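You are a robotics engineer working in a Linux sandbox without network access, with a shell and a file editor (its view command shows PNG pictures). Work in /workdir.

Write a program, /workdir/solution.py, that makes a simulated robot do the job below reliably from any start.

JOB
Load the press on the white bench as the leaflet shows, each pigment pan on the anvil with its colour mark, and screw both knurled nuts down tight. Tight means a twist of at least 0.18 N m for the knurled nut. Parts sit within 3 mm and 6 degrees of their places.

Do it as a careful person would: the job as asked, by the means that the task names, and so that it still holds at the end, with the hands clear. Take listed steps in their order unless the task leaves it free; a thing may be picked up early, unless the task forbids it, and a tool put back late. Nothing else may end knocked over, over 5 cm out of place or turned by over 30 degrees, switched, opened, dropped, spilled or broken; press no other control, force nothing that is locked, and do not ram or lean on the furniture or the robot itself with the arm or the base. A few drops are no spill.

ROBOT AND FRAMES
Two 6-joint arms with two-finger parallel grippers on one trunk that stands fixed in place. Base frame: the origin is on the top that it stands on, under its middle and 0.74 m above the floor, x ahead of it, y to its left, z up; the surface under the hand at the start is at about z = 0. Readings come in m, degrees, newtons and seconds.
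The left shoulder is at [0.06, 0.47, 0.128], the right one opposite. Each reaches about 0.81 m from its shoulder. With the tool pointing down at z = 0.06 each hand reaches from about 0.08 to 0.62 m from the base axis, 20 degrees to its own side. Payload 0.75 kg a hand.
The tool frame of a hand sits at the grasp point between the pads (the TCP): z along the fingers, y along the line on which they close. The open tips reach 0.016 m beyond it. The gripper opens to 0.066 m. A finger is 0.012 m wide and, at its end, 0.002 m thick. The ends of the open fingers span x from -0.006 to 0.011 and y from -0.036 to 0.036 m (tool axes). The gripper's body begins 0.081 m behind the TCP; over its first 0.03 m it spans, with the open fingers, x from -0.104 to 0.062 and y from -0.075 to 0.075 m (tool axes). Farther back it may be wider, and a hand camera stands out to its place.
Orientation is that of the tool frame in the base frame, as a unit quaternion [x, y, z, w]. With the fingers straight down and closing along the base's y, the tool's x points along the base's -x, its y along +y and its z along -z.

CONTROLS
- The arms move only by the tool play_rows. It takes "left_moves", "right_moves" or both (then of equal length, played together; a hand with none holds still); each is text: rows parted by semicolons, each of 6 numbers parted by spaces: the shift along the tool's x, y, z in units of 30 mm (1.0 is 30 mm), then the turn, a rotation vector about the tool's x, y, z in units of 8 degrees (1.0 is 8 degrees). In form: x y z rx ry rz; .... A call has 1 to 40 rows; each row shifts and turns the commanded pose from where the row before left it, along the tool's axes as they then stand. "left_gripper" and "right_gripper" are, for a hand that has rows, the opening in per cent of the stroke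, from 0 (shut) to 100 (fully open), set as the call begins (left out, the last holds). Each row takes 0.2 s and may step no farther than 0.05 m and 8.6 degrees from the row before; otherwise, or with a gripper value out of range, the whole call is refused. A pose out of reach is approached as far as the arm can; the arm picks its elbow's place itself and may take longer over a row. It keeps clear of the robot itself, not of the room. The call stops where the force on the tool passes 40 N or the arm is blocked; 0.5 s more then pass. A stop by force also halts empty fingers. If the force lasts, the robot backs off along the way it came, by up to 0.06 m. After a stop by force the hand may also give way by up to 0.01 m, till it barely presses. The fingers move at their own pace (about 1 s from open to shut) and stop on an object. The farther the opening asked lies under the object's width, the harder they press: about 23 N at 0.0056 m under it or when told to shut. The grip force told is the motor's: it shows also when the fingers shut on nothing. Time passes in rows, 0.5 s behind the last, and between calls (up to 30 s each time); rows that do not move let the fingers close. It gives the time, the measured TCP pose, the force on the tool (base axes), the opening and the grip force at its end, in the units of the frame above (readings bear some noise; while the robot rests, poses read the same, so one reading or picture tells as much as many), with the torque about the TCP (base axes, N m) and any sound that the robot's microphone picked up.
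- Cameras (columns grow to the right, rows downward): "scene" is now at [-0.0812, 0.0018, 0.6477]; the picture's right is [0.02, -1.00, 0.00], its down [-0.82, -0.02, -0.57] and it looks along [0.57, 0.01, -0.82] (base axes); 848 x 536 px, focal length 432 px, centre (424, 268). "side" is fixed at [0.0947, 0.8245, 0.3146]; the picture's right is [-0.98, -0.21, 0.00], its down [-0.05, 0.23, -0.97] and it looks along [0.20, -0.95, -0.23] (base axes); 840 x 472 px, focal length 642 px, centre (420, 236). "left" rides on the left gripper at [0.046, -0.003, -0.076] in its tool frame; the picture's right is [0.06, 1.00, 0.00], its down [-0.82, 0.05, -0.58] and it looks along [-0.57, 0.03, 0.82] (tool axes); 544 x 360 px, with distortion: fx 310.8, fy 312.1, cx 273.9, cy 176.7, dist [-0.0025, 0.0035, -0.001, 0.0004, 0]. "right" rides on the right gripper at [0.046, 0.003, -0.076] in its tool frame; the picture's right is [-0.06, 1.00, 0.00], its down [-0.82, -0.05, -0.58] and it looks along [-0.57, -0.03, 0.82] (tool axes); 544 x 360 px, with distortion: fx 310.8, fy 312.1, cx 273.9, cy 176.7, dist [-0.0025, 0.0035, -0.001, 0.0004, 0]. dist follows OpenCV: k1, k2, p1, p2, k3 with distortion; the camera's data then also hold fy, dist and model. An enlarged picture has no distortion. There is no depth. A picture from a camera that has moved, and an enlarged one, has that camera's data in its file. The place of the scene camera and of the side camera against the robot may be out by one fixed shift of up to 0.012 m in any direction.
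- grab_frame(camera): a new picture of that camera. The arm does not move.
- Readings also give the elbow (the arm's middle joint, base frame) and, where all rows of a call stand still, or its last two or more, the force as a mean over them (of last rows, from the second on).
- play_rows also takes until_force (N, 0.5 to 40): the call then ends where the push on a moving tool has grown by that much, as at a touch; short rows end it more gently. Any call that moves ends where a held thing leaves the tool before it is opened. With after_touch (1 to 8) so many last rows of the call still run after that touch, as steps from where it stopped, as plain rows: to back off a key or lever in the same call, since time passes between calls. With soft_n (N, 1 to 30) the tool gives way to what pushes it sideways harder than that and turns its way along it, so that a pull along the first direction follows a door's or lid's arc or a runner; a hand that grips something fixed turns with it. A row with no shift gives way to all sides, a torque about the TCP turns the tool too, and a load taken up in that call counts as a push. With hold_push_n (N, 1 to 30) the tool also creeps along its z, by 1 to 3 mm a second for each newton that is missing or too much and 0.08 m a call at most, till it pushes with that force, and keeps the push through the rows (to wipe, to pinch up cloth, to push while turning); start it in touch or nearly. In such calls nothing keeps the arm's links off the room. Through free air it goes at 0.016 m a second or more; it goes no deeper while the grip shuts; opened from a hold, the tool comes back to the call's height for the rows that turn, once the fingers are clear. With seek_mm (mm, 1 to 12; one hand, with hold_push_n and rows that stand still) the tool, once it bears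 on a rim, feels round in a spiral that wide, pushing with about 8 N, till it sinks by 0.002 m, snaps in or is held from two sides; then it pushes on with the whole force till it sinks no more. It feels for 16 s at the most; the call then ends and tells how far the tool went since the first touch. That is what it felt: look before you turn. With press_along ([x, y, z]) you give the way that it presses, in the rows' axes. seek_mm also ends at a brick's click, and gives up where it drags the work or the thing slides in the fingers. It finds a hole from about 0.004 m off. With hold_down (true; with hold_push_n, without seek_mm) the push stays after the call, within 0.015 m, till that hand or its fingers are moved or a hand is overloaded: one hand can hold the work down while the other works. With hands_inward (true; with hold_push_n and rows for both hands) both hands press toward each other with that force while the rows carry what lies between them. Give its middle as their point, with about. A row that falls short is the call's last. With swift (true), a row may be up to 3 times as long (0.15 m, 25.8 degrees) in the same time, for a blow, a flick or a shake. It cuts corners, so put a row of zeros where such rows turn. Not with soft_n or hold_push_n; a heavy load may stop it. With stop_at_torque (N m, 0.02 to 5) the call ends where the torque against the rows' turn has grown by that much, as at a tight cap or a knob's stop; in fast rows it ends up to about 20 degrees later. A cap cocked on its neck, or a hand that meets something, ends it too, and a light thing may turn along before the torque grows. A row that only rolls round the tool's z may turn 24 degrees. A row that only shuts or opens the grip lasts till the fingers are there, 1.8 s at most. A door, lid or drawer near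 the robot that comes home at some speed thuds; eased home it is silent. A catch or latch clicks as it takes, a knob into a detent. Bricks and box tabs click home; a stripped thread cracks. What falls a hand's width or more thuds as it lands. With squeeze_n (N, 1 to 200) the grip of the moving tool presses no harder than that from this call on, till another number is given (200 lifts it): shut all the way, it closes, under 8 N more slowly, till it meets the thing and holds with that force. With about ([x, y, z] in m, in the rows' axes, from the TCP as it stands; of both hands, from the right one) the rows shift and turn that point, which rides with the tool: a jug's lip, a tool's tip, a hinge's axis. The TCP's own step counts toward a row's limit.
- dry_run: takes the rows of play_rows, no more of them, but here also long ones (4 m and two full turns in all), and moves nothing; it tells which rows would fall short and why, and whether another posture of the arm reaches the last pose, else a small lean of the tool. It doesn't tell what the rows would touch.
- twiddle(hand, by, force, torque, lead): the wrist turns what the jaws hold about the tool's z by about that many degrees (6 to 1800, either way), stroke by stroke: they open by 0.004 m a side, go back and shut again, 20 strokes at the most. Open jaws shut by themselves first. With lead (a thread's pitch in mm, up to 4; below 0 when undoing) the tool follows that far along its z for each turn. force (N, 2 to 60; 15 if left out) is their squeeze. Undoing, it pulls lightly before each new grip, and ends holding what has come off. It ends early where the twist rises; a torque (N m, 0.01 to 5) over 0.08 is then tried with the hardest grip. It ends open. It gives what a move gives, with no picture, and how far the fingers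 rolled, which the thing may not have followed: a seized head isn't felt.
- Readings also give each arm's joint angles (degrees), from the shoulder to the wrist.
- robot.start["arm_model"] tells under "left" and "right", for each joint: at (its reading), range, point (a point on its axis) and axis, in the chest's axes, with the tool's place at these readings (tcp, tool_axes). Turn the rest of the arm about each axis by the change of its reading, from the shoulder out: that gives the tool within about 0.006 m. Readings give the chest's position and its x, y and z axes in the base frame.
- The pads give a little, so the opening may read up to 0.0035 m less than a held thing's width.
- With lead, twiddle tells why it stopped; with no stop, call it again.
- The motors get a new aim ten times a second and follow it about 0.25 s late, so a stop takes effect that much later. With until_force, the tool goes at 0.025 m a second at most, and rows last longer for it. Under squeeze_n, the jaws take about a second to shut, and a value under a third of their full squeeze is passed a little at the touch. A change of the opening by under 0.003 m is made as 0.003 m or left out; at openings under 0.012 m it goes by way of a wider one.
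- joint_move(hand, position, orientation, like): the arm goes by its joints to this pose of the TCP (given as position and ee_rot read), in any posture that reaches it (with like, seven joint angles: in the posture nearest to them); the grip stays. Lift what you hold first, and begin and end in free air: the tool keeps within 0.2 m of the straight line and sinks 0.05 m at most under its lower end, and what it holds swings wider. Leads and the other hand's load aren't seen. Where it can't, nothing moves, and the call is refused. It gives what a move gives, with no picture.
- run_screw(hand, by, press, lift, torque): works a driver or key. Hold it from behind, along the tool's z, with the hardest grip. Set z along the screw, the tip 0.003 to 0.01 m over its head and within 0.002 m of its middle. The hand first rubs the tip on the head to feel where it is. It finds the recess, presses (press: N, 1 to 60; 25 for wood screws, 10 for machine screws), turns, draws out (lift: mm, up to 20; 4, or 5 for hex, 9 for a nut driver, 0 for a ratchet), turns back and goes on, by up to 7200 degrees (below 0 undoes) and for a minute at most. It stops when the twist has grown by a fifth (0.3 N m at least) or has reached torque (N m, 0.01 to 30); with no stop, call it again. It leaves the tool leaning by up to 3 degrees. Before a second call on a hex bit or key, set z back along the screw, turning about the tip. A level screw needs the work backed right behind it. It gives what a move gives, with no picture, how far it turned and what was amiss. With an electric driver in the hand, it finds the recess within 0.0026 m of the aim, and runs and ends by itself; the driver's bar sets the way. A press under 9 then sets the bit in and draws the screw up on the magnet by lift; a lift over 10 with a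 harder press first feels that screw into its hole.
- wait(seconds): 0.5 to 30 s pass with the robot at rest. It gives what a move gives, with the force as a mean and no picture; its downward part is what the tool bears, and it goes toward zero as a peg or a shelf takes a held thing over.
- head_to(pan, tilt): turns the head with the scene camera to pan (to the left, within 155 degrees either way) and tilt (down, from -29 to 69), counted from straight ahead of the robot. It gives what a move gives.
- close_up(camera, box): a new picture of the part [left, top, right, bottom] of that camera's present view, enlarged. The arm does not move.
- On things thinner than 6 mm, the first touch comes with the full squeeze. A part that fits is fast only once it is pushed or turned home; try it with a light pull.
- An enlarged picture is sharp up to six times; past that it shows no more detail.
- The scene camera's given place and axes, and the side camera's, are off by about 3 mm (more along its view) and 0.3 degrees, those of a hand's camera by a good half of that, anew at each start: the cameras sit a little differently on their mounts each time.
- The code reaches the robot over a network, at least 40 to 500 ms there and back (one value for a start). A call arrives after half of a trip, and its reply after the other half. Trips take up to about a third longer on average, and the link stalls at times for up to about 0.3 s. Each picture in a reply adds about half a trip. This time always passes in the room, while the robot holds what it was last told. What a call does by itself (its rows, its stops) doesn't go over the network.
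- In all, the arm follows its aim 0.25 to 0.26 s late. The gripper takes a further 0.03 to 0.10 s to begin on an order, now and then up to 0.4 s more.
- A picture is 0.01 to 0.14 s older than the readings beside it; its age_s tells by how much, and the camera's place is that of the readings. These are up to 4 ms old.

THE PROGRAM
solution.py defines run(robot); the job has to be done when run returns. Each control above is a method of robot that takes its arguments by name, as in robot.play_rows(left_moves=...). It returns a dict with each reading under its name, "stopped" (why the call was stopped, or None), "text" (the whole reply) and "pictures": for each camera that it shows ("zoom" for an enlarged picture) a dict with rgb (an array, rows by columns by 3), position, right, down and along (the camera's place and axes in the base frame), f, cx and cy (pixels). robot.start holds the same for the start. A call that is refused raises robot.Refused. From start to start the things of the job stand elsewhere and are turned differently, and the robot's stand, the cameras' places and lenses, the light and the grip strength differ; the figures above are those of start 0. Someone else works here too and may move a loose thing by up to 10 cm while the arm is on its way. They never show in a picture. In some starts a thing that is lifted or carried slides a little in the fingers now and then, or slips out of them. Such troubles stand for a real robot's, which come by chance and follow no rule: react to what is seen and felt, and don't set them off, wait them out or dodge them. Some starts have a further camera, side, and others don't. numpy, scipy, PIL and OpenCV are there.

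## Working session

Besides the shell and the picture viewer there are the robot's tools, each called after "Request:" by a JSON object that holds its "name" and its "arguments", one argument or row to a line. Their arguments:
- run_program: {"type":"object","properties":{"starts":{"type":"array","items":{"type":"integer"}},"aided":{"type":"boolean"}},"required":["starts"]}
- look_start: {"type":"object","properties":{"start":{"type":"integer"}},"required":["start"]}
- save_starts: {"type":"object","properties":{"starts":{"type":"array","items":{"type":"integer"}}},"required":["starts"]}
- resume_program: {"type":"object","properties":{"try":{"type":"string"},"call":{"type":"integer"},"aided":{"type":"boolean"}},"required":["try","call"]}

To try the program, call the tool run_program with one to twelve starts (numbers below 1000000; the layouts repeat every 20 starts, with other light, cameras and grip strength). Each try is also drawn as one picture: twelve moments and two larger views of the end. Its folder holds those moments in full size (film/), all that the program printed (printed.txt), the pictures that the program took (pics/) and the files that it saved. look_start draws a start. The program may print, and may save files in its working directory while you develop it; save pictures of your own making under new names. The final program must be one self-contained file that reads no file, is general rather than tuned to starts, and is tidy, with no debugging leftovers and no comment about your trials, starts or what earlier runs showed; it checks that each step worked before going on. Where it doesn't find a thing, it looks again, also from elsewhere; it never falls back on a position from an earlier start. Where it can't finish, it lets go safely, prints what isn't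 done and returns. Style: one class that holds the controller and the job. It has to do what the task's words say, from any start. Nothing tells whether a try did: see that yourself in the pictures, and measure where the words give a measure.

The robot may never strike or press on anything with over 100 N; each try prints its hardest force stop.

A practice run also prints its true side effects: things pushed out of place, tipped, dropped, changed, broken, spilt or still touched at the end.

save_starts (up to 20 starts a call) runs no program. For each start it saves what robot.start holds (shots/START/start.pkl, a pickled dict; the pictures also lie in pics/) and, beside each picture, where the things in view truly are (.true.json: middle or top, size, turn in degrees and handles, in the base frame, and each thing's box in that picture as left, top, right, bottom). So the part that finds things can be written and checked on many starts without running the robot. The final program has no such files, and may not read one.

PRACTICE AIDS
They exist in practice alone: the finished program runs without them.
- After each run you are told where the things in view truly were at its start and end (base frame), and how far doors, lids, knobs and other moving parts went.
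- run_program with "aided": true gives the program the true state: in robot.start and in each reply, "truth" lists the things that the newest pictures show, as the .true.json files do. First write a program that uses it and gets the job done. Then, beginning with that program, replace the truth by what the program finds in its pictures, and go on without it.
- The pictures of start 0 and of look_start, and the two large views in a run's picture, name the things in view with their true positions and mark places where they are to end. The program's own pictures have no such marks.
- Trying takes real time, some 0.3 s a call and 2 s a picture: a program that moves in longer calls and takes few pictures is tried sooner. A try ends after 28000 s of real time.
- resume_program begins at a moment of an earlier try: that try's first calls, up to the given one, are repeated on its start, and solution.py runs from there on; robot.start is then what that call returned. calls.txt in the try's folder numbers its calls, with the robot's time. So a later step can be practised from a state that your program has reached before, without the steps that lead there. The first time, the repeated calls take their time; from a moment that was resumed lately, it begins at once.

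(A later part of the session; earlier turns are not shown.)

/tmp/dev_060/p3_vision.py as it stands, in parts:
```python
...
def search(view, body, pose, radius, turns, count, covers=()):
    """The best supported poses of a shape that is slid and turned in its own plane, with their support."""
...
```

Request:
{"name": "run_program", "arguments": {
  "starts": [68,69,70,71,72,73,74,75,76,77,78,79]
}}

```text
start 68: the program ran to its end; ended at 1997 s after 930 calls; force stops 0; side effects: none; picture: runs/061_start68/film.png
truly, at the start (base frame, m): three pan press middle [0.308, 0.119, 0.046], turned -18.0 degrees; pan of loose green pigment middle [0.248, 0.284, 0.015], turned -84.0 degrees; die collar middle [0.313, 0.436, 0.015], turned -84.0 degrees; pressing tile middle [0.393, 0.444, 0.014], turned -84.0 degrees; brass plunger middle [0.26, -0.171, 0.021], turned -91.0 degrees; pan of loose purple pigment middle [0.234, 0.428, 0.015], turned -84.0 degrees; die collar middle [0.321, 0.364, 0.015], turned -84.0 degrees; pressing tile middle [0.4, 0.372, 0.014], turned -84.0 degrees; brass plunger middle [0.259, -0.231, 0.021], turned -91.0 degrees; pan of loose orange pigment middle [0.241, 0.356, 0.015], turned -84.0 degrees; die collar middle [0.328, 0.292, 0.015], turned -84.0 degrees; pressing tile middle [0.407, 0.3, 0.014], turned -84.0 degrees; brass plunger middle [0.259, -0.291, 0.021], turned -91.0 degrees; guide plate middle [0.376, -0.232, 0.022], turned -91.0 degrees; pressure bar middle [0.444, -0.233, 0.018], turned -91.0 degrees; knurled nut middle [0.313, -0.192, 0.012], turned -91.0 degrees
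truly, at the end (base frame, m): three pan press middle [0.308, 0.119, 0.046], turned -18.0 degrees; pan of loose green pigment middle [0.263, 0.134, 0.024], turned -54.0 degrees; die collar middle [0.354, 0.104, 0.025], turned -102.0 degrees; pressing tile middle [0.354, 0.104, 0.029], turned -101.0 degrees; brass plunger middle [0.262, 0.133, 0.049], turned 10.0 degrees; pan of loose purple pigment middle [0.309, 0.119, 0.024], turned -90.0 degrees; die collar middle [0.308, 0.119, 0.025], turned -42.0 degrees; pressing tile middle [0.309, 0.119, 0.029], turned -101.0 degrees; brass plunger middle [0.308, 0.118, 0.049], turned -4.0 degrees; pan of loose orange pigment middle [0.354, 0.103, 0.024], turned -72.0 degrees; die collar middle [0.263, 0.133, 0.025], turned -41.0 degrees; pressing tile middle [0.263, 0.134, 0.029], turned -57.0 degrees; brass plunger middle [0.354, 0.103, 0.049], turned 41.0 degrees; guide plate middle [0.308, 0.119, 0.057], turned -18.0 degrees; pressure bar middle [0.308, 0.119, 0.071], turned -18.0 degrees; knurled nut middle [0.226, 0.145, 0.083], turned -41.0 degrees
The press is loaded and both nuts are tight.

start 69: the program ran to its end; ended at 1960 s after 900 calls; force stops 0; side effects: none; picture: runs/061_start69/film.png
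truly, at the start (base frame, m): three pan press middle [0.372, -0.026, 0.046], turned 130.0 degrees; pan of loose green pigment middle [0.268, 0.178, 0.015], turned -91.0 degrees; die collar middle [0.352, 0.32, 0.015], turned -91.0 degrees; pressing tile middle [0.431, 0.318, 0.014], turned -91.0 degrees; brass plunger middle [0.259, -0.237, 0.021], turned -93.0 degrees; pan of loose purple pigment middle [0.272, 0.322, 0.015], turned -91.0 degrees; die collar middle [0.35, 0.248, 0.015], turned -91.0 degrees; pressing tile middle [0.43, 0.246, 0.014], turned -91.0 degrees; brass plunger middle [0.256, -0.297, 0.021], turned -93.0 degrees; pan of loose orange pigment middle [0.27, 0.25, 0.015], turned -91.0 degrees; die collar middle [0.348, 0.176, 0.015], turned -91.0 degrees; pressing tile middle [0.428, 0.174, 0.014], turned -91.0 degrees; brass plunger middle [0.253, -0.357, 0.021], turned -93.0 degrees; guide plate middle [0.373, -0.303, 0.022], turned -93.0 degrees; pressure bar middle [0.441, -0.306, 0.018], turned -93.0 degrees; knurled nut middle [0.311, -0.26, 0.012], turned -93.0 degrees
truly, at the end (base frame, m): three pan press middle [0.373, -0.026, 0.046], turned 130.0 degrees; pan of loose green pigment middle [0.404, -0.063, 0.024], turned -81.0 degrees; die collar middle [0.342, 0.011, 0.025], turned -111.0 degrees; pressing tile middle [0.342, 0.011, 0.029], turned -112.0 degrees; brass plunger middle [0.404, -0.062, 0.049], turned -22.0 degrees; pan of loose purple pigment middle [0.373, -0.026, 0.024], turned -127.0 degrees; die collar middle [0.373, -0.026, 0.025], turned -111.0 degrees; pressing tile middle [0.373, -0.027, 0.029], turned -127.0 degrees; brass plunger middle [0.374, -0.026, 0.049], turned -112.0 degrees; pan of loose orange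 pigment middle [0.342, 0.011, 0.024], turned -97.0 degrees; die collar middle [0.404, -0.063, 0.025], turned -81.0 degrees; pressing tile middle [0.403, -0.063, 0.029], turned -95.0 degrees; brass plunger middle [0.342, 0.011, 0.049], turned -22.0 degrees; guide plate middle [0.373, -0.026, 0.057], turned -49.0 degrees; pressure bar middle [0.373, -0.025, 0.071], turned -49.0 degrees; knurled nut middle [0.429, -0.091, 0.083], turned -106.0 degrees
The press is loaded and both nuts are tight.

start 70: the program ran to its end; ended at 2232 s after 848 calls; force stops 0; side effects: none; picture: runs/061_start70/film.png
truly, at the start (base frame, m): three pan press middle [0.309, -0.078, 0.046], turned 89.0 degrees; pan of loose green pigment middle [0.21, 0.129, 0.015], turned -83.0 degrees; die collar middle [0.273, 0.281, 0.015], turned -83.0 degrees; pressing tile middle [0.352, 0.29, 0.014], turned -83.0 degrees; brass plunger middle [0.204, -0.293, 0.021], turned -88.0 degrees; pan of loose purple pigment middle [0.193, 0.272, 0.015], turned -83.0 degrees; die collar middle [0.281, 0.209, 0.015], turned -83.0 degrees; pressing tile middle [0.36, 0.218, 0.014], turned -83.0 degrees; brass plunger middle [0.206, -0.353, 0.021], turned -88.0 degrees; pan of loose orange pigment middle [0.201, 0.2, 0.015], turned -83.0 degrees; die collar middle [0.289, 0.138, 0.015], turned -83.0 degrees; pressing tile middle [0.369, 0.147, 0.014], turned -83.0 degrees; brass plunger middle [0.208, -0.413, 0.021], turned -88.0 degrees; guide plate middle [0.323, -0.349, 0.022], turned -88.0 degrees; pressure bar middle [0.391, -0.347, 0.018], turned -88.0 degrees; knurled nut middle [0.258, -0.311, 0.012], turned -88.0 degrees
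truly, at the end (base frame, m): three pan press middle [0.31, -0.078, 0.046], turned 89.0 degrees; pan of loose green pigment middle [0.31, -0.126, 0.024], turned -68.0 degrees; die collar middle [0.311, -0.03, 0.025], turned -130.0 degrees; pressing tile middle [0.311, -0.031, 0.029], turned -138.0 degrees; brass plunger middle [0.309, -0.126, 0.049], turned -29.0 degrees; pan of loose purple pigment middle [0.311, -0.077, 0.024], turned -83.0 degrees; die collar middle [0.31, -0.078, 0.025], turned -80.0 degrees; pressing tile middle [0.311, -0.077, 0.029], turned -104.0 degrees; brass plunger middle [0.31, -0.079, 0.049], turned -74.0 degrees; pan of loose orange pigment middle [0.311, -0.031, 0.024], turned 36.0 degrees; die collar middle [0.31, -0.126, 0.025], turned -112.0 degrees; pressing tile middle [0.311, -0.127, 0.029], turned -129.0 degrees; brass plunger middle [0.31, -0.03, 0.049], turned -13.0 degrees; guide plate middle [0.31, -0.078, 0.057], turned -91.0 degrees; pressure bar middle [0.31, -0.079, 0.071], turned -91.0 degrees; knurled nut middle [0.309, -0.164, 0.083], turned -98.0 degrees
The press is loaded and both nuts are tight.

start 71: the program ran to its end; ended at 1819 s after 818 calls; force stops 0; side effects: none; picture: runs/061_start71/film.png
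truly, at the start (base frame, m): three pan press middle [0.178, -0.074, 0.046], turned 126.0 degrees; pan of loose green pigment middle [0.211, 0.141, 0.015], turned -84.0 degrees; die collar middle [0.277, 0.292, 0.015], turned -84.0 degrees; pressing tile middle [0.356, 0.299, 0.014], turned -84.0 degrees; brass plunger middle [0.212, -0.29, 0.021], turned -90.0 degrees; pan of loose purple pigment middle [0.197, 0.284, 0.015], turned -84.0 degrees; die collar middle [0.283, 0.22, 0.015], turned -84.0 degrees; pressing tile middle [0.363, 0.228, 0.014], turned -84.0 degrees; brass plunger middle [0.212, -0.35, 0.021], turned -90.0 degrees; pan of loose orange pigment middle [0.204, 0.212, 0.015], turned -84.0 degrees; die collar middle [0.29, 0.148, 0.015], turned -84.0 degrees; pressing tile middle [0.37, 0.156, 0.014], turned -84.0 degrees; brass plunger middle [0.212, -0.41, 0.021], turned -90.0 degrees; guide plate middle [0.331, -0.235, 0.022], turned 89.0 degrees; pressure bar middle [0.397, -0.35, 0.018], turned -90.0 degrees; knurled nut middle [0.265, -0.31, 0.012], turned -90.0 degrees
truly, at the end (base frame, m): three pan press middle [0.178, -0.074, 0.046], turned 126.0 degrees; pan of loose green pigment middle [0.205, -0.113, 0.024], turned -96.0 degrees; die collar middle [0.149, -0.035, 0.025], turned -96.0 degrees; pressing tile middle [0.149, -0.036, 0.029], turned 81.0 degrees; brass plunger middle [0.206, -0.113, 0.049], turned -24.0 degrees; pan of loose purple pigment middle [0.176, -0.074, 0.024], turned -122.0 degrees; die collar middle [0.177, -0.073, 0.025], turned -101.0 degrees; pressing tile middle [0.176, -0.073, 0.029], turned -127.0 degrees; brass plunger middle [0.178, -0.074, 0.049], turned -38.0 degrees; pan of loose orange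 pigment middle [0.149, -0.035, 0.024], turned -94.0 degrees; die collar middle [0.206, -0.113, 0.025], turned -94.0 degrees; pressing tile middle [0.205, -0.113, 0.029], turned -117.0 degrees; brass plunger middle [0.15, -0.034, 0.049], turned 22.0 degrees; guide plate middle [0.178, -0.073, 0.057], turned 126.0 degrees; pressure bar middle [0.178, -0.074, 0.071], turned -54.0 degrees; knurled nut middle [0.228, -0.143, 0.083], turned -83.0 degrees
The press is loaded and both nuts are tight.

start 72: the program ran to its end; ended at 2234 s after 1019 calls; force stops 0; side effects: none; picture: runs/061_start72/film.png
truly, at the start (base frame, m): three pan press middle [0.327, 0.04, 0.046], turned -63.0 degrees; pan of loose green pigment middle [0.226, 0.252, 0.015], turned -89.0 degrees; die collar middle [0.303, 0.397, 0.015], turned -89.0 degrees; pressing tile middle [0.383, 0.399, 0.014], turned -89.0 degrees; brass plunger middle [0.215, -0.243, 0.021], turned -88.0 degrees; pan of loose purple pigment middle [0.223, 0.395, 0.015], turned -89.0 degrees; die collar middle [0.305, 0.325, 0.015], turned -89.0 degrees; pressing tile middle [0.385, 0.327, 0.014], turned -89.0 degrees; brass plunger middle [0.217, -0.303, 0.021], turned -88.0 degrees; pan of loose orange pigment middle [0.225, 0.323, 0.015], turned -89.0 degrees; die collar middle [0.306, 0.253, 0.015], turned -89.0 degrees; pressing tile middle [0.386, 0.255, 0.014], turned -89.0 degrees; brass plunger middle [0.22, -0.363, 0.021], turned -88.0 degrees; guide plate middle [0.334, -0.298, 0.022], turned -88.0 degrees; pressure bar middle [0.402, -0.295, 0.018], turned -88.0 degrees; knurled nut middle [0.269, -0.261, 0.012], turned -88.0 degrees
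truly, at the end (base frame, m): three pan press middle [0.328, 0.04, 0.046], turned -63.0 degrees; pan of loose green pigment middle [0.307, 0.083, 0.024], turned -103.0 degrees; die collar middle [0.351, -0.003, 0.025], turned -136.0 degrees; pressing tile middle [0.351, -0.002, 0.029], turned -136.0 degrees; brass plunger middle [0.306, 0.083, 0.049], turned -76.0 degrees; pan of loose purple pigment middle [0.328, 0.041, 0.024], turned -172.0 degrees; die collar middle [0.329, 0.04, 0.025], turned -91.0 degrees; pressing tile middle [0.328, 0.041, 0.029], turned 162.0 degrees; brass plunger middle [0.328, 0.041, 0.049], turned -79.0 degrees; pan of loose orange pigment middle [0.35, -0.002, 0.024], turned -99.0 degrees; die collar middle [0.307, 0.083, 0.025], turned -92.0 degrees; pressing tile middle [0.307, 0.082, 0.029], turned -108.0 degrees; brass plunger middle [0.35, -0.004, 0.049], turned 0.0 degrees; guide plate middle [0.328, 0.04, 0.057], turned -63.0 degrees; pressure bar middle [0.327, 0.04, 0.071], turned -63.0 degrees; knurled nut middle [0.288, 0.117, 0.083], turned -38.0 degrees
The press is loaded and both nuts are tight.

start 73: the program ran to its end; ended at 1938 s after 903 calls; force stops 0; side effects: none; picture: runs/061_start73/film.png
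truly, at the start (base frame, m): three pan press middle [0.377, -0.041, 0.046], turned 6.0 degrees; pan of loose green pigment middle [0.25, 0.185, 0.015], turned -84.0 degrees; die collar middle [0.314, 0.337, 0.015], turned -84.0 degrees; pressing tile middle [0.394, 0.345, 0.014], turned -84.0 degrees; brass plunger middle [0.259, -0.246, 0.021], turned -90.0 degrees; pan of loose purple pigment middle [0.235, 0.328, 0.015], turned -84.0 degrees; die collar middle [0.322, 0.265, 0.015], turned -84.0 degrees; pressing tile middle [0.401, 0.274, 0.014], turned -84.0 degrees; brass plunger middle [0.259, -0.306, 0.021], turned -90.0 degrees; pan of loose orange pigment middle [0.242, 0.257, 0.015], turned -84.0 degrees; die collar middle [0.329, 0.194, 0.015], turned -84.0 degrees; pressing tile middle [0.409, 0.202, 0.014], turned -84.0 degrees; brass plunger middle [0.259, -0.366, 0.021], turned -90.0 degrees; guide plate middle [0.372, -0.268, 0.022], turned 85.0 degrees; pressure bar middle [0.444, -0.306, 0.018], turned -90.0 degrees; knurled nut middle [0.312, -0.266, 0.012], turned -90.0 degrees
truly, at the end (base frame, m): three pan press middle [0.377, -0.042, 0.046], turned 5.0 degrees; pan of loose green pigment middle [0.33, -0.047, 0.024], turned -142.0 degrees; die collar middle [0.425, -0.038, 0.025], turned -67.0 degrees; pressing tile middle [0.425, -0.038, 0.029], turned -83.0 degrees; brass plunger middle [0.329, -0.047, 0.049], turned -145.0 degrees; pan of loose purple pigment middle [0.376, -0.042, 0.024], turned -80.0 degrees; die collar middle [0.376, -0.042, 0.025], turned -48.0 degrees; pressing tile middle [0.376, -0.043, 0.029], turned -100.0 degrees; brass plunger middle [0.377, -0.043, 0.049], turned -144.0 degrees; pan of loose orange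 pigment middle [0.424, -0.038, 0.024], turned -95.0 degrees; die collar middle [0.33, -0.047, 0.025], turned -38.0 degrees; pressing tile middle [0.33, -0.047, 0.029], turned -159.0 degrees; brass plunger middle [0.426, -0.037, 0.049], turned -84.0 degrees; guide plate middle [0.377, -0.042, 0.057], turned 5.0 degrees; pressure bar middle [0.376, -0.042, 0.071], turned -175.0 degrees; knurled nut middle [0.291, -0.05, 0.083], turned -94.0 degrees
The press is loaded and both nuts are tight.

start 74: the program ran to its end; ended at 1790 s after 833 calls; force stops 0; side effects: none; picture: runs/061_start74/film.png
truly, at the start (base frame, m): three pan press middle [0.383, 0.061, 0.046], turned -153.0 degrees; pan of loose green pigment middle [0.263, 0.23, 0.015], turned -83.0 degrees; die collar middle [0.326, 0.383, 0.015], turned -83.0 degrees; pressing tile middle [0.405, 0.392, 0.014], turned -83.0 degrees; brass plunger middle [0.269, -0.181, 0.021], turned -91.0 degrees; pan of loose purple pigment middle [0.246, 0.373, 0.015], turned -83.0 degrees; die collar middle [0.334, 0.311, 0.015], turned -83.0 degrees; pressing tile middle [0.414, 0.32, 0.014], turned -83.0 degrees; brass plunger middle [0.268, -0.241, 0.021], turned -91.0 degrees; pan of loose orange pigment middle [0.255, 0.302, 0.015], turned -83.0 degrees; die collar middle [0.343, 0.239, 0.015], turned -83.0 degrees; pressing tile middle [0.422, 0.249, 0.014], turned -83.0 degrees; brass plunger middle [0.267, -0.301, 0.021], turned -91.0 degrees; guide plate middle [0.385, -0.243, 0.022], turned -91.0 degrees; pressure bar middle [0.453, -0.244, 0.018], turned -91.0 degrees; knurled nut middle [0.321, -0.202, 0.012], turned -91.0 degrees
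truly, at the end (base frame, m): three pan press middle [0.384, 0.061, 0.046], turned -153.0 degrees; pan of loose green pigment middle [0.426, 0.083, 0.024], turned -10.0 degrees; die collar middle [0.341, 0.039, 0.025], turned 139.0 degrees; pressing tile middle [0.34, 0.04, 0.029], turned -40.0 degrees; brass plunger middle [0.427, 0.083, 0.049], turned 57.0 degrees; pan of loose purple pigment middle [0.383, 0.061, 0.024], turned -56.0 degrees; die collar middle [0.384, 0.06, 0.025], turned 4.0 degrees; pressing tile middle [0.383, 0.06, 0.029], turned -116.0 degrees; brass plunger middle [0.384, 0.06, 0.049], turned -93.0 degrees; pan of loose orange pigment middle [0.34, 0.039, 0.024], turned 153.0 degrees; die collar middle [0.426, 0.083, 0.025], turned 4.0 degrees; pressing tile middle [0.426, 0.083, 0.029], turned -11.0 degrees; brass plunger middle [0.341, 0.039, 0.049], turned -93.0 degrees; guide plate middle [0.384, 0.061, 0.057], turned 27.0 degrees; pressure bar middle [0.383, 0.06, 0.071], turned 27.0 degrees; knurled nut middle [0.46, 0.1, 0.083], turned -27.0 degrees
The press is loaded and both nuts are tight.

start 75: the program ran to its end; ended at 1604 s after 759 calls; force stops 0; side effects: none; picture: runs/061_start75/film.png
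truly, at the start (base frame, m): three pan press middle [0.328, 0.042, 0.046], turned 125.0 degrees; pan of loose green pigment middle [0.269, 0.261, 0.015], turned -92.0 degrees; die collar middle [0.353, 0.403, 0.015], turned -92.0 degrees; pressing tile middle [0.433, 0.4, 0.014], turned -92.0 degrees; brass plunger middle [0.262, -0.165, 0.021], turned -89.0 degrees; pan of loose purple pigment middle [0.273, 0.405, 0.015], turned -92.0 degrees; die collar middle [0.351, 0.331, 0.015], turned -92.0 degrees; pressing tile middle [0.431, 0.328, 0.014], turned -92.0 degrees; brass plunger middle [0.263, -0.225, 0.021], turned -89.0 degrees; pan of loose orange pigment middle [0.271, 0.333, 0.015], turned -92.0 degrees; die collar middle [0.349, 0.259, 0.015], turned -92.0 degrees; pressing tile middle [0.429, 0.256, 0.014], turned -92.0 degrees; brass plunger middle [0.264, -0.285, 0.021], turned -89.0 degrees; guide plate middle [0.38, -0.223, 0.022], turned -89.0 degrees; pressure bar middle [0.448, -0.222, 0.018], turned -89.0 degrees; knurled nut middle [0.315, -0.184, 0.012], turned -89.0 degrees
truly, at the end (base frame, m): three pan press middle [0.328, 0.041, 0.046], turned 125.0 degrees; pan of loose green pigment middle [0.356, 0.004, 0.024], turned -100.0 degrees; die collar middle [0.3, 0.081, 0.025], turned -131.0 degrees; pressing tile middle [0.299, 0.08, 0.029], turned -132.0 degrees; brass plunger middle [0.355, 0.003, 0.049], turned -39.0 degrees; pan of loose purple pigment middle [0.327, 0.041, 0.024], turned -131.0 degrees; die collar middle [0.328, 0.041, 0.025], turned -86.0 degrees; pressing tile middle [0.329, 0.041, 0.029], turned -119.0 degrees; brass plunger middle [0.327, 0.041, 0.049], turned -99.0 degrees; pan of loose orange pigment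 middle [0.3, 0.081, 0.024], turned -115.0 degrees; die collar middle [0.356, 0.003, 0.025], turned -85.0 degrees; pressing tile middle [0.356, 0.004, 0.029], turned -99.0 degrees; brass plunger middle [0.3, 0.08, 0.049], turned -40.0 degrees; guide plate middle [0.328, 0.042, 0.057], turned 125.0 degrees; pressure bar middle [0.329, 0.041, 0.071], turned 125.0 degrees; knurled nut middle [0.377, -0.029, 0.083], turned -109.0 degrees
The press is loaded and both nuts are tight.

start 76: the program ran to its end; ended at 2194 s after 953 calls; force stops 0; side effects: none; picture: runs/061_start76/film.png
truly, at the start (base frame, m): three pan press middle [0.353, -0.076, 0.046], turned -7.0 degrees; pan of loose green pigment middle [0.261, 0.138, 0.015], turned -91.0 degrees; die collar middle [0.344, 0.281, 0.015], turned -91.0 degrees; pressing tile middle [0.424, 0.279, 0.014], turned -91.0 degrees; brass plunger middle [0.254, -0.261, 0.021], turned -84.0 degrees; pan of loose purple pigment middle [0.264, 0.282, 0.015], turned -91.0 degrees; die collar middle [0.343, 0.209, 0.015], turned -91.0 degrees; pressing tile middle [0.423, 0.207, 0.014], turned -91.0 degrees; brass plunger middle [0.261, -0.321, 0.021], turned -84.0 degrees; pan of loose orange pigment middle [0.263, 0.21, 0.015], turned -91.0 degrees; die collar middle [0.341, 0.137, 0.015], turned -91.0 degrees; pressing tile middle [0.421, 0.135, 0.014], turned -91.0 degrees; brass plunger middle [0.267, -0.38, 0.021], turned -84.0 degrees; guide plate middle [0.401, -0.375, 0.022], turned 94.0 degrees; pressure bar middle [0.445, -0.301, 0.018], turned -84.0 degrees; knurled nut middle [0.309, -0.275, 0.012], turned -84.0 degrees
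truly, at the end (base frame, m): three pan press middle [0.353, -0.075, 0.046], turned -7.0 degrees; pan of loose green pigment middle [0.306, -0.069, 0.024], turned -11.0 degrees; die collar middle [0.401, -0.082, 0.025], turned 111.0 degrees; pressing tile middle [0.402, -0.082, 0.029], turned 156.0 degrees; brass plunger middle [0.306, -0.07, 0.049], turned -107.0 degrees; pan of loose purple pigment middle [0.354, -0.075, 0.024], turned -96.0 degrees; die collar middle [0.354, -0.075, 0.025], turned -65.0 degrees; pressing tile middle [0.354, -0.074, 0.029], turned -125.0 degrees; brass plunger middle [0.353, -0.076, 0.049], turned -137.0 degrees; pan of loose orange pigment middle [0.402, -0.082, 0.024], turned 171.0 degrees; die collar middle [0.306, -0.069, 0.025], turned -54.0 degrees; pressing tile middle [0.307, -0.068, 0.029], turned -55.0 degrees; brass plunger middle [0.4, -0.081, 0.049], turned -122.0 degrees; guide plate middle [0.353, -0.075, 0.057], turned -6.0 degrees; pressure bar middle [0.353, -0.076, 0.071], turned 173.0 degrees; knurled nut middle [0.268, -0.065, 0.083], turned -84.0 degrees
The press is loaded and both nuts are tight.

start 77: the program ran to its end; ended at 1826 s after 836 calls; force stops 0; side effects: none; picture: runs/061_start77/film.png
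truly, at the start (base frame, m): three pan press middle [0.382, 0.028, 0.046], turned 25.0 degrees; pan of loose green pigment middle [0.262, 0.22, 0.015], turned -80.0 degrees; die collar middle [0.316, 0.376, 0.015], turned -80.0 degrees; pressing tile middle [0.395, 0.389, 0.014], turned -80.0 degrees; brass plunger middle [0.262, -0.195, 0.021], turned -92.0 degrees; pan of loose purple pigment middle [0.237, 0.362, 0.015], turned -80.0 degrees; die collar middle [0.328, 0.305, 0.015], turned -80.0 degrees; pressing tile middle [0.407, 0.318, 0.014], turned -80.0 degrees; brass plunger middle [0.26, -0.255, 0.021], turned -92.0 degrees; pan of loose orange pigment middle [0.249, 0.291, 0.015], turned -80.0 degrees; die collar middle [0.341, 0.234, 0.015], turned -80.0 degrees; pressing tile middle [0.419, 0.247, 0.014], turned -80.0 degrees; brass plunger middle [0.258, -0.315, 0.021], turned -92.0 degrees; guide plate middle [0.377, -0.259, 0.022], turned -92.0 degrees; pressure bar middle [0.445, -0.262, 0.018], turned -92.0 degrees; knurled nut middle [0.314, -0.217, 0.012], turned -92.0 degrees
truly, at the end (base frame, m): three pan press middle [0.382, 0.029, 0.046], turned 25.0 degrees; pan of loose green pigment middle [0.339, 0.007, 0.024], turned 173.0 degrees; die collar middle [0.426, 0.049, 0.025], turned -71.0 degrees; pressing tile middle [0.427, 0.049, 0.029], turned -69.0 degrees; brass plunger middle [0.339, 0.008, 0.049], turned -127.0 degrees; pan of loose purple pigment middle [0.382, 0.03, 0.024], turned -57.0 degrees; die collar middle [0.383, 0.03, 0.025], turned -25.0 degrees; pressing tile middle [0.382, 0.029, 0.029], turned -114.0 degrees; brass plunger middle [0.383, 0.03, 0.049], turned -97.0 degrees; pan of loose orange pigment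 middle [0.425, 0.049, 0.024], turned -39.0 degrees; die collar middle [0.339, 0.008, 0.025], turned 5.0 degrees; pressing tile middle [0.34, 0.007, 0.029], turned -8.0 degrees; brass plunger middle [0.426, 0.05, 0.049], turned -67.0 degrees; guide plate middle [0.383, 0.03, 0.057], turned -155.0 degrees; pressure bar middle [0.383, 0.029, 0.071], turned -155.0 degrees; knurled nut middle [0.305, -0.008, 0.083], turned -105.0 degrees
The press is loaded and both nuts are tight.

start 78: the program ran to its end; ended at 1750 s after 806 calls; force stops 0; side effects: none; picture: runs/061_start78/film.png
truly, at the start (base frame, m): three pan press middle [0.266, -0.073, 0.046], turned -163.0 degrees; pan of loose green pigment middle [0.215, 0.18, 0.015], turned -91.0 degrees; die collar middle [0.297, 0.323, 0.015], turned -91.0 degrees; pressing tile middle [0.377, 0.321, 0.014], turned -91.0 degrees; brass plunger middle [0.212, -0.24, 0.021], turned -90.0 degrees; pan of loose purple pigment middle [0.217, 0.324, 0.015], turned -91.0 degrees; die collar middle [0.296, 0.251, 0.015], turned -91.0 degrees; pressing tile middle [0.376, 0.249, 0.014], turned -91.0 degrees; brass plunger middle [0.212, -0.3, 0.021], turned -90.0 degrees; pan of loose orange pigment middle [0.216, 0.252, 0.015], turned -91.0 degrees; die collar middle [0.295, 0.179, 0.015], turned -91.0 degrees; pressing tile middle [0.375, 0.177, 0.014], turned -91.0 degrees; brass plunger middle [0.212, -0.36, 0.021], turned -90.0 degrees; guide plate middle [0.329, -0.3, 0.022], turned -90.0 degrees; pressure bar middle [0.397, -0.3, 0.018], turned -90.0 degrees; knurled nut middle [0.265, -0.26, 0.012], turned -90.0 degrees
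truly, at the end (base frame, m): three pan press middle [0.266, -0.073, 0.046], turned -163.0 degrees; pan of loose green pigment middle [0.313, -0.058, 0.024], turned -55.0 degrees; die collar middle [0.221, -0.086, 0.025], turned 165.0 degrees; pressing tile middle [0.222, -0.087, 0.029], turned 167.0 degrees; brass plunger middle [0.312, -0.059, 0.049], turned 179.0 degrees; pan of loose purple pigment middle [0.266, -0.073, 0.024], turned -118.0 degrees; die collar middle [0.267, -0.072, 0.025], turned -57.0 degrees; pressing tile middle [0.266, -0.072, 0.029], turned -118.0 degrees; brass plunger middle [0.268, -0.071, 0.049], turned -120.0 degrees; pan of loose orange pigment middle [0.221, -0.087, 0.024], turned -163.0 degrees; die collar middle [0.312, -0.058, 0.025], turned -65.0 degrees; pressing tile middle [0.313, -0.058, 0.029], turned -70.0 degrees; brass plunger middle [0.222, -0.086, 0.049], turned -102.0 degrees; guide plate middle [0.267, -0.072, 0.057], turned -163.0 degrees; pressure bar middle [0.266, -0.073, 0.071], turned -164.0 degrees; knurled nut middle [0.348, -0.048, 0.083], turned -97.0 degrees
The press is loaded and both nuts are tight.

start 79: the program ran to its end; ended at 1894 s after 834 calls; force stops 0; side effects: none; picture: runs/061_start79/film.png
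truly, at the start (base frame, m): three pan press middle [0.326, 0.014, 0.046], turned 151.0 degrees; pan of loose green pigment middle [0.261, 0.211, 0.015], turned -94.0 degrees; die collar middle [0.351, 0.349, 0.015], turned -94.0 degrees; pressing tile middle [0.431, 0.343, 0.014], turned -94.0 degrees; brass plunger middle [0.262, -0.24, 0.021], turned -90.0 degrees; pan of loose purple pigment middle [0.272, 0.355, 0.015], turned -94.0 degrees; die collar middle [0.346, 0.277, 0.015], turned -94.0 degrees; pressing tile middle [0.426, 0.272, 0.014], turned -94.0 degrees; brass plunger middle [0.262, -0.3, 0.021], turned -90.0 degrees; pan of loose orange pigment middle [0.267, 0.283, 0.015], turned -94.0 degrees; die collar middle [0.341, 0.206, 0.015], turned -94.0 degrees; pressing tile middle [0.421, 0.2, 0.014], turned -94.0 degrees; brass plunger middle [0.262, -0.36, 0.021], turned -90.0 degrees; guide plate middle [0.392, -0.191, 0.022], turned -86.0 degrees; pressure bar middle [0.447, -0.3, 0.018], turned -90.0 degrees; knurled nut middle [0.315, -0.26, 0.012], turned -90.0 degrees
truly, at the end (base frame, m): three pan press middle [0.326, 0.013, 0.046], turned 151.0 degrees; pan of loose green pigment middle [0.367, -0.01, 0.024], turned -79.0 degrees; die collar middle [0.285, 0.037, 0.025], turned -92.0 degrees; pressing tile middle [0.284, 0.036, 0.029], turned -110.0 degrees; brass plunger middle [0.368, -0.011, 0.049], turned -120.0 degrees; pan of loose purple pigment middle [0.325, 0.012, 0.024], turned -80.0 degrees; die collar middle [0.325, 0.012, 0.025], turned -62.0 degrees; pressing tile middle [0.325, 0.012, 0.029], turned -106.0 degrees; brass plunger middle [0.326, 0.013, 0.049], turned -91.0 degrees; pan of loose orange pigment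 middle [0.284, 0.036, 0.024], turned -80.0 degrees; die collar middle [0.368, -0.01, 0.025], turned -62.0 degrees; pressing tile middle [0.368, -0.011, 0.029], turned -91.0 degrees; brass plunger middle [0.285, 0.037, 0.049], turned 1.0 degrees; guide plate middle [0.326, 0.013, 0.057], turned -30.0 degrees; pressure bar middle [0.325, 0.013, 0.071], turned 151.0 degrees; knurled nut middle [0.401, -0.03, 0.083], turned -101.0 degrees
The press is loaded and both nuts are tight.
```

```bash
cd /workdir/dev; for d in ../runs/061_*; do echo $d; grep -h "SETBACK\|NOTE lies\|NOTE found\|SEATED.*False" $d/log.txt | cut -c1-120 | head -10; done; ls ../runs/061_start68 | grep -v "^o0\|^state"; cat ../runs/061_start68/printed.txt
```

```text
../runs/061_start68
../runs/061_start69
../runs/061_start70
54/149 SETBACK the pan is not in sight
61/161 NOTE found [('pan', [298, -127, 24], 0)]
64/173 NOTE lies pan [ 299. -127.   22.] tilt 0 on press [-47.  -0.] False 
../runs/061_start71
261/558 SETBACK the tile has slipped out of the fingers
268/565 NOTE found [('tile', [183, 117, 10], 0)]
272/576 NOTE lies tile [184. 118.   8.] tilt 0 on press [ 161. -117.] True 
../runs/061_start72
56/137 SETBACK the pan has slipped out of the fingers
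63/144 NOTE found [('pan', [283, 155, 13], 0)]
67/157 NOTE lies pan [290. 158.  -0.] tilt 0 on press [-126.   22.] True UPTURNED
104/240 SETBACK the right hand is held up
116/276 SETBACK the left hand is held up
140/340 SETBACK the pan had to be turned over
148/353 NOTE found [('pan', [182, 9, 13], 0)]
152/365 NOTE lies pan [188.   9.   1.] tilt 0 on press [ -40. -138.] True 
349/751 SETBACK the tile has slipped out of the fingers
356/758 NOTE found [('tile', [319, 82, 10], 0)]
../runs/061_start73
454/914 SETBACK the pressure bar has not found both posts
../runs/061_start74
../runs/061_start75
../runs/061_start76
83/205 SEATED pan False [ 0.3 -2.7  0.4] tilt 0.3
../runs/061_start77
../runs/061_start78
139/297 SETBACK the collar is not in sight
146/306 NOTE found [('collar', [300, 204, 4], 0)]
150/323 NOTE lies collar [300. 203.   3.] tilt 0 on press [-119. -248.] True 
306/636 SETBACK the plunger has slipped out of the fingers
313/643 NOTE found [('plunger', [209, -239, 4], 0)]
317/660 NOTE lies plunger [ 209. -238.    3.] tilt 0 on press [ 99. 145.] True 
../runs/061_start79
447/923 SETBACK the pressure bar has not found both posts
calls.txt
film
film.png
log.txt
obs.pkl
pics
printed.txt
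solution.py
The press is loaded and both nuts are tight.
```

```bash
cd /workdir/dev; grep -h '!!' ../runs/061_*/log.txt | sed 's/^[0-9/]* //' | cut -c1-150 | sed 's/[0-9.]\+/N/g' | sort | uniq -c | sort -rn | head -20; grep -h "SEATED down" ../runs/061_*/log.txt | cut -c1-100 | head -40
```

```text
      3 !! play_rows stopped in row N (left hand): the held thing left the tool; the commanded pose is now the measured one {'heard': 'thud'}
      2 !! play_rows stopped in row N (right hand): the held thing left the tool; the commanded pose is now the measured one {}
      1 !! play_rows stopped in row N (left hand): the held thing left the tool; the commanded pose is now the measured one {}
743/1557 SEATED down True [-86.   -0.3  76. ] counted 76.2 T 0.38
915/1962 SEATED down True [86.1  0.1 77.4] counted 76.2 T 0.45
929/1990 SEATED down True [-86.1   0.1  77.3] counted 76.0 T 0.42
743/1537 SEATED down True [-86.1  -0.   76.7] counted 76.0 T 0.39
885/1916 SEATED down True [86.   0.2 77.5] counted 76.2 T 0.39
899/1950 SEATED down True [-86.2  -0.   77.5] counted 76.0 T 0.39
689/1748 SEATED down True [-86.   -0.1  77.1] counted 76.2 T 0.39
833/2182 SEATED down True [85.8  0.  77.2] counted 76.2 T 0.45
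847/2221 SEATED down True [-85.9  -0.1  77.1] counted 76.0 T 0.47
625/1326 SEATED down True [-85.9  -0.1  76.5] counted 76.0 T 0.42
788/1756 SEATED down True [86.1  0.2 76.9] counted 76.4 T 0.40
816/1808 SEATED down True [-85.9  -0.1  76.5] counted 75.9 T 0.43
836/1782 SEATED down True [-85.8   0.   76.8] counted 76.2 T 0.44
1000/2186 SEATED down True [86.   0.2 76.7] counted 76.1 T 0.42
1018/2226 SEATED down True [-85.9  -0.1  76.8] counted 76.0 T 0.41
661/1364 SEATED down True [-85.7   0.2  77.4] counted 76.2 T 0.40
887/1901 SEATED down True [85.9 -0.  76.1] counted 76.3 T 0.42
901/1927 SEATED down True [-85.8   0.1  76.6] counted 76.0 T 0.51
681/1397 SEATED down True [-85.9   0.1  77.4] counted 76.2 T 0.40
815/1752 SEATED down True [86.1  0.3 76.1] counted 76.2 T 0.41
832/1782 SEATED down True [-86.    0.1  77.8] counted 76.0 T 0.43
577/1176 SEATED down True [-86.1  -0.1  77.2] counted 76.2 T 0.44
740/1558 SEATED down True [85.9  0.1 77. ] counted 76.0 T 0.41
757/1594 SEATED down True [-85.9  -0.1  77.8] counted 76.0 T 0.50
768/1709 SEATED down True [-85.8   0.2  76.6] counted 76.0 T 0.42
938/2153 SEATED down True [86.1  0.1 76.4] counted 76.0 T 0.40
951/2182 SEATED down True [-85.9   0.1  76.6] counted 76.0 T 0.43
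591/1244 SEATED down True [-85.8   0.   77. ] counted 76.1 T 0.41
816/1780 SEATED down True [85.9  0.1 76.4] counted 76.3 T 0.43
834/1815 SEATED down True [-85.8   0.   76.9] counted 75.9 T 0.41
631/1326 SEATED down True [-86.2   0.   76.6] counted 76.2 T 0.41
790/1710 SEATED down True [85.7 -0.1 76.7] counted 76.1 T 0.39
804/1739 SEATED down True [-86.1   0.   76.6] counted 76.0 T 0.43
653/1440 SEATED down True [-86.    0.1  77. ] counted 76.4 T 0.48
815/1850 SEATED down True [85.9  0.  77.3] counted 76.1 T 0.39
833/1887 SEATED down True [-86.    0.1  76.8] counted 76.0 T 0.39
```

View /workdir/runs/061_start72/film.png

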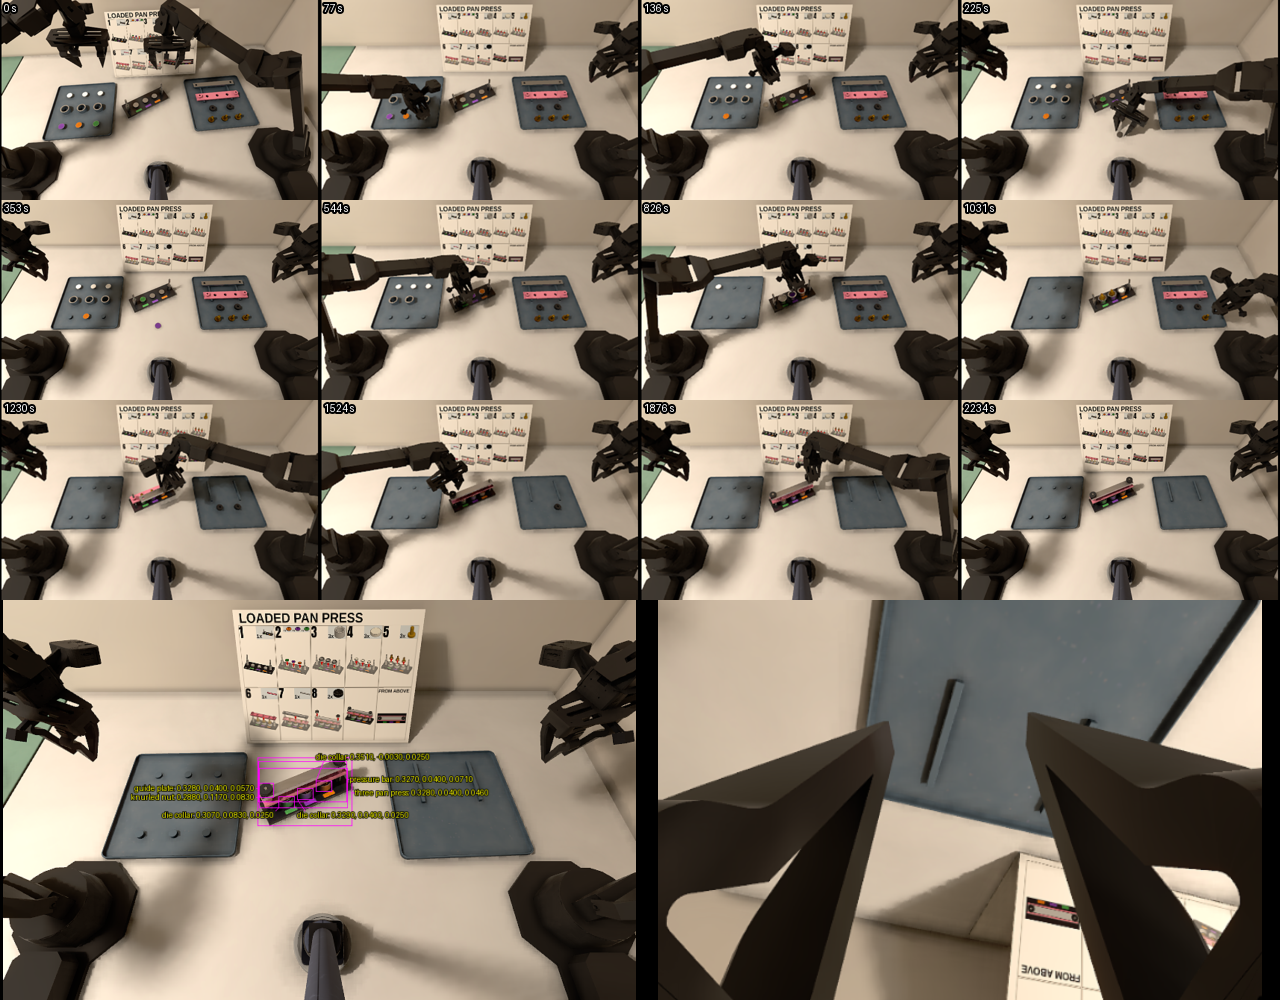

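```bash
cd /workdir/dev; cat > /tmp/tw.py <<'EOF'
import re,glob,numpy as np,sys
for d in sorted(glob.glob('/workdir/runs/061_*')+glob.glob('/workdir/runs/058_*')):
    cur=[];free=[];out=[]
    for l in open(d+'/log.txt'):
        m=re.search(r' sweep .* T (-?[\d.]+) w',l)
        if m: cur.append(float(m.group(1)))
        if ' stroke from' in l:
            firm,res=l.split()[-2:]
            if firm=='False' and res=='False': free.append(cur[-1])
            last=cur;cur=[]
        if 'SEATED down' in l:
            out.append('%s|%s'%('%.2f/%.2f'%(np.median(free),max(free)) if free else '-', ' '.join('%d'%round(100*v) for v in last[-5:])));free=[]
    print(d[-7:],' ;  '.join(out))
EOF
python3 /tmp/tw.py
```

```text
start56 0.06/0.07|24 32 34 32 40 ;  0.07/0.10|23 30 34 38 43 ;  -|2 4 14 38
start57 0.04/0.06|-3 12 37 37 47 ;  -0.04/0.03|-1 8 27 36 40 ;  -|0 -5 1 26 41
start58 0.06/0.08|21 23 27 33 40 ;  0.06/0.09|23 28 37 34 47 ;  -|35 44
start59 0.03/0.07|19 24 25 33 39 ;  0.06/0.09|21 26 33 38 39 ;  -|-8 4 24 38 39
start60 0.04/0.08|24 29 31 33 41 ;  0.06/0.07|-6 19 26 37 42 ;  -|-5 3 19 31 41
start61 0.02/0.04|25 33 36 36 44 ;  0.03/0.05|23 24 30 35 41 ;  -|21 43
start62 0.06/0.13|22 31 37 36 42 ;  0.06/0.08|21 29 27 34 39 ;  -|-6 2 23 44
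start63 
start64 0.03/0.05|25 28 23 37 38 ;  0.06/0.08|25 25 37 36 38 ;  -|-11 -3 18 30 49
start65 0.06/0.09|3 2 3 21 43 ;  0.06/0.07|27 30 34 33 45 ;  -|-15 14 28 43
start66 0.06/0.10|25 31 32 35 41 ;  0.07/0.11|10 27 27 29 40 ;  -|-1 -5 -1 30 41
start67 0.04/0.11|21 26 30 38 41 ;  0.06/0.13|22 30 30 34 43 ;  -|2 -1 20 28 45
start68 0.04/0.07|17 28 33 34 38 ;  0.04/0.07|22 25 32 34 45 ;  -|3 27 42
start69 0.06/0.09|2 21 30 36 39 ;  0.04/0.07|26 27 29 37 39 ;  -|39
start70 0.07/0.11|32 20 31 36 39 ;  0.06/0.08|23 26 33 36 45 ;  -|47
start71 0.04/0.09|24 22 32 32 42 ;  0.04/0.12|17 25 28 30 40 ;  -|6 -10 19 33 43
start72 0.04/0.09|20 29 26 31 44 ;  0.06/0.10|24 32 32 38 42 ;  -|4 21 35 41
start73 0.06/0.10|18 28 31 37 40 ;  -0.02/0.04|31 26 35 36 42 ;  -|35 51
start74 0.04/0.07|29 28 33 36 40 ;  0.04/0.11|26 27 30 33 41 ;  -|0 -6 19 27 43
start75 0.04/0.09|27 31 34 37 44 ;  0.03/0.09|12 23 25 34 41 ;  -|-7 -7 7 28 50
start76 0.10/0.13|24 33 33 36 42 ;  0.04/0.09|24 30 30 37 40 ;  -|43
start77 0.06/0.08|5 2 15 34 41 ;  -0.05/0.00|-9 5 27 34 43 ;  -|3 -8 7 28 41
start78 0.06/0.09|21 28 26 33 41 ;  0.03/0.06|23 27 35 33 39 ;  -|38 43
start79 0.03/0.11|21 25 31 31 48 ;  0.07/0.08|-4 25 24 32 39 ;  -|-4 -7 4 23 39
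```

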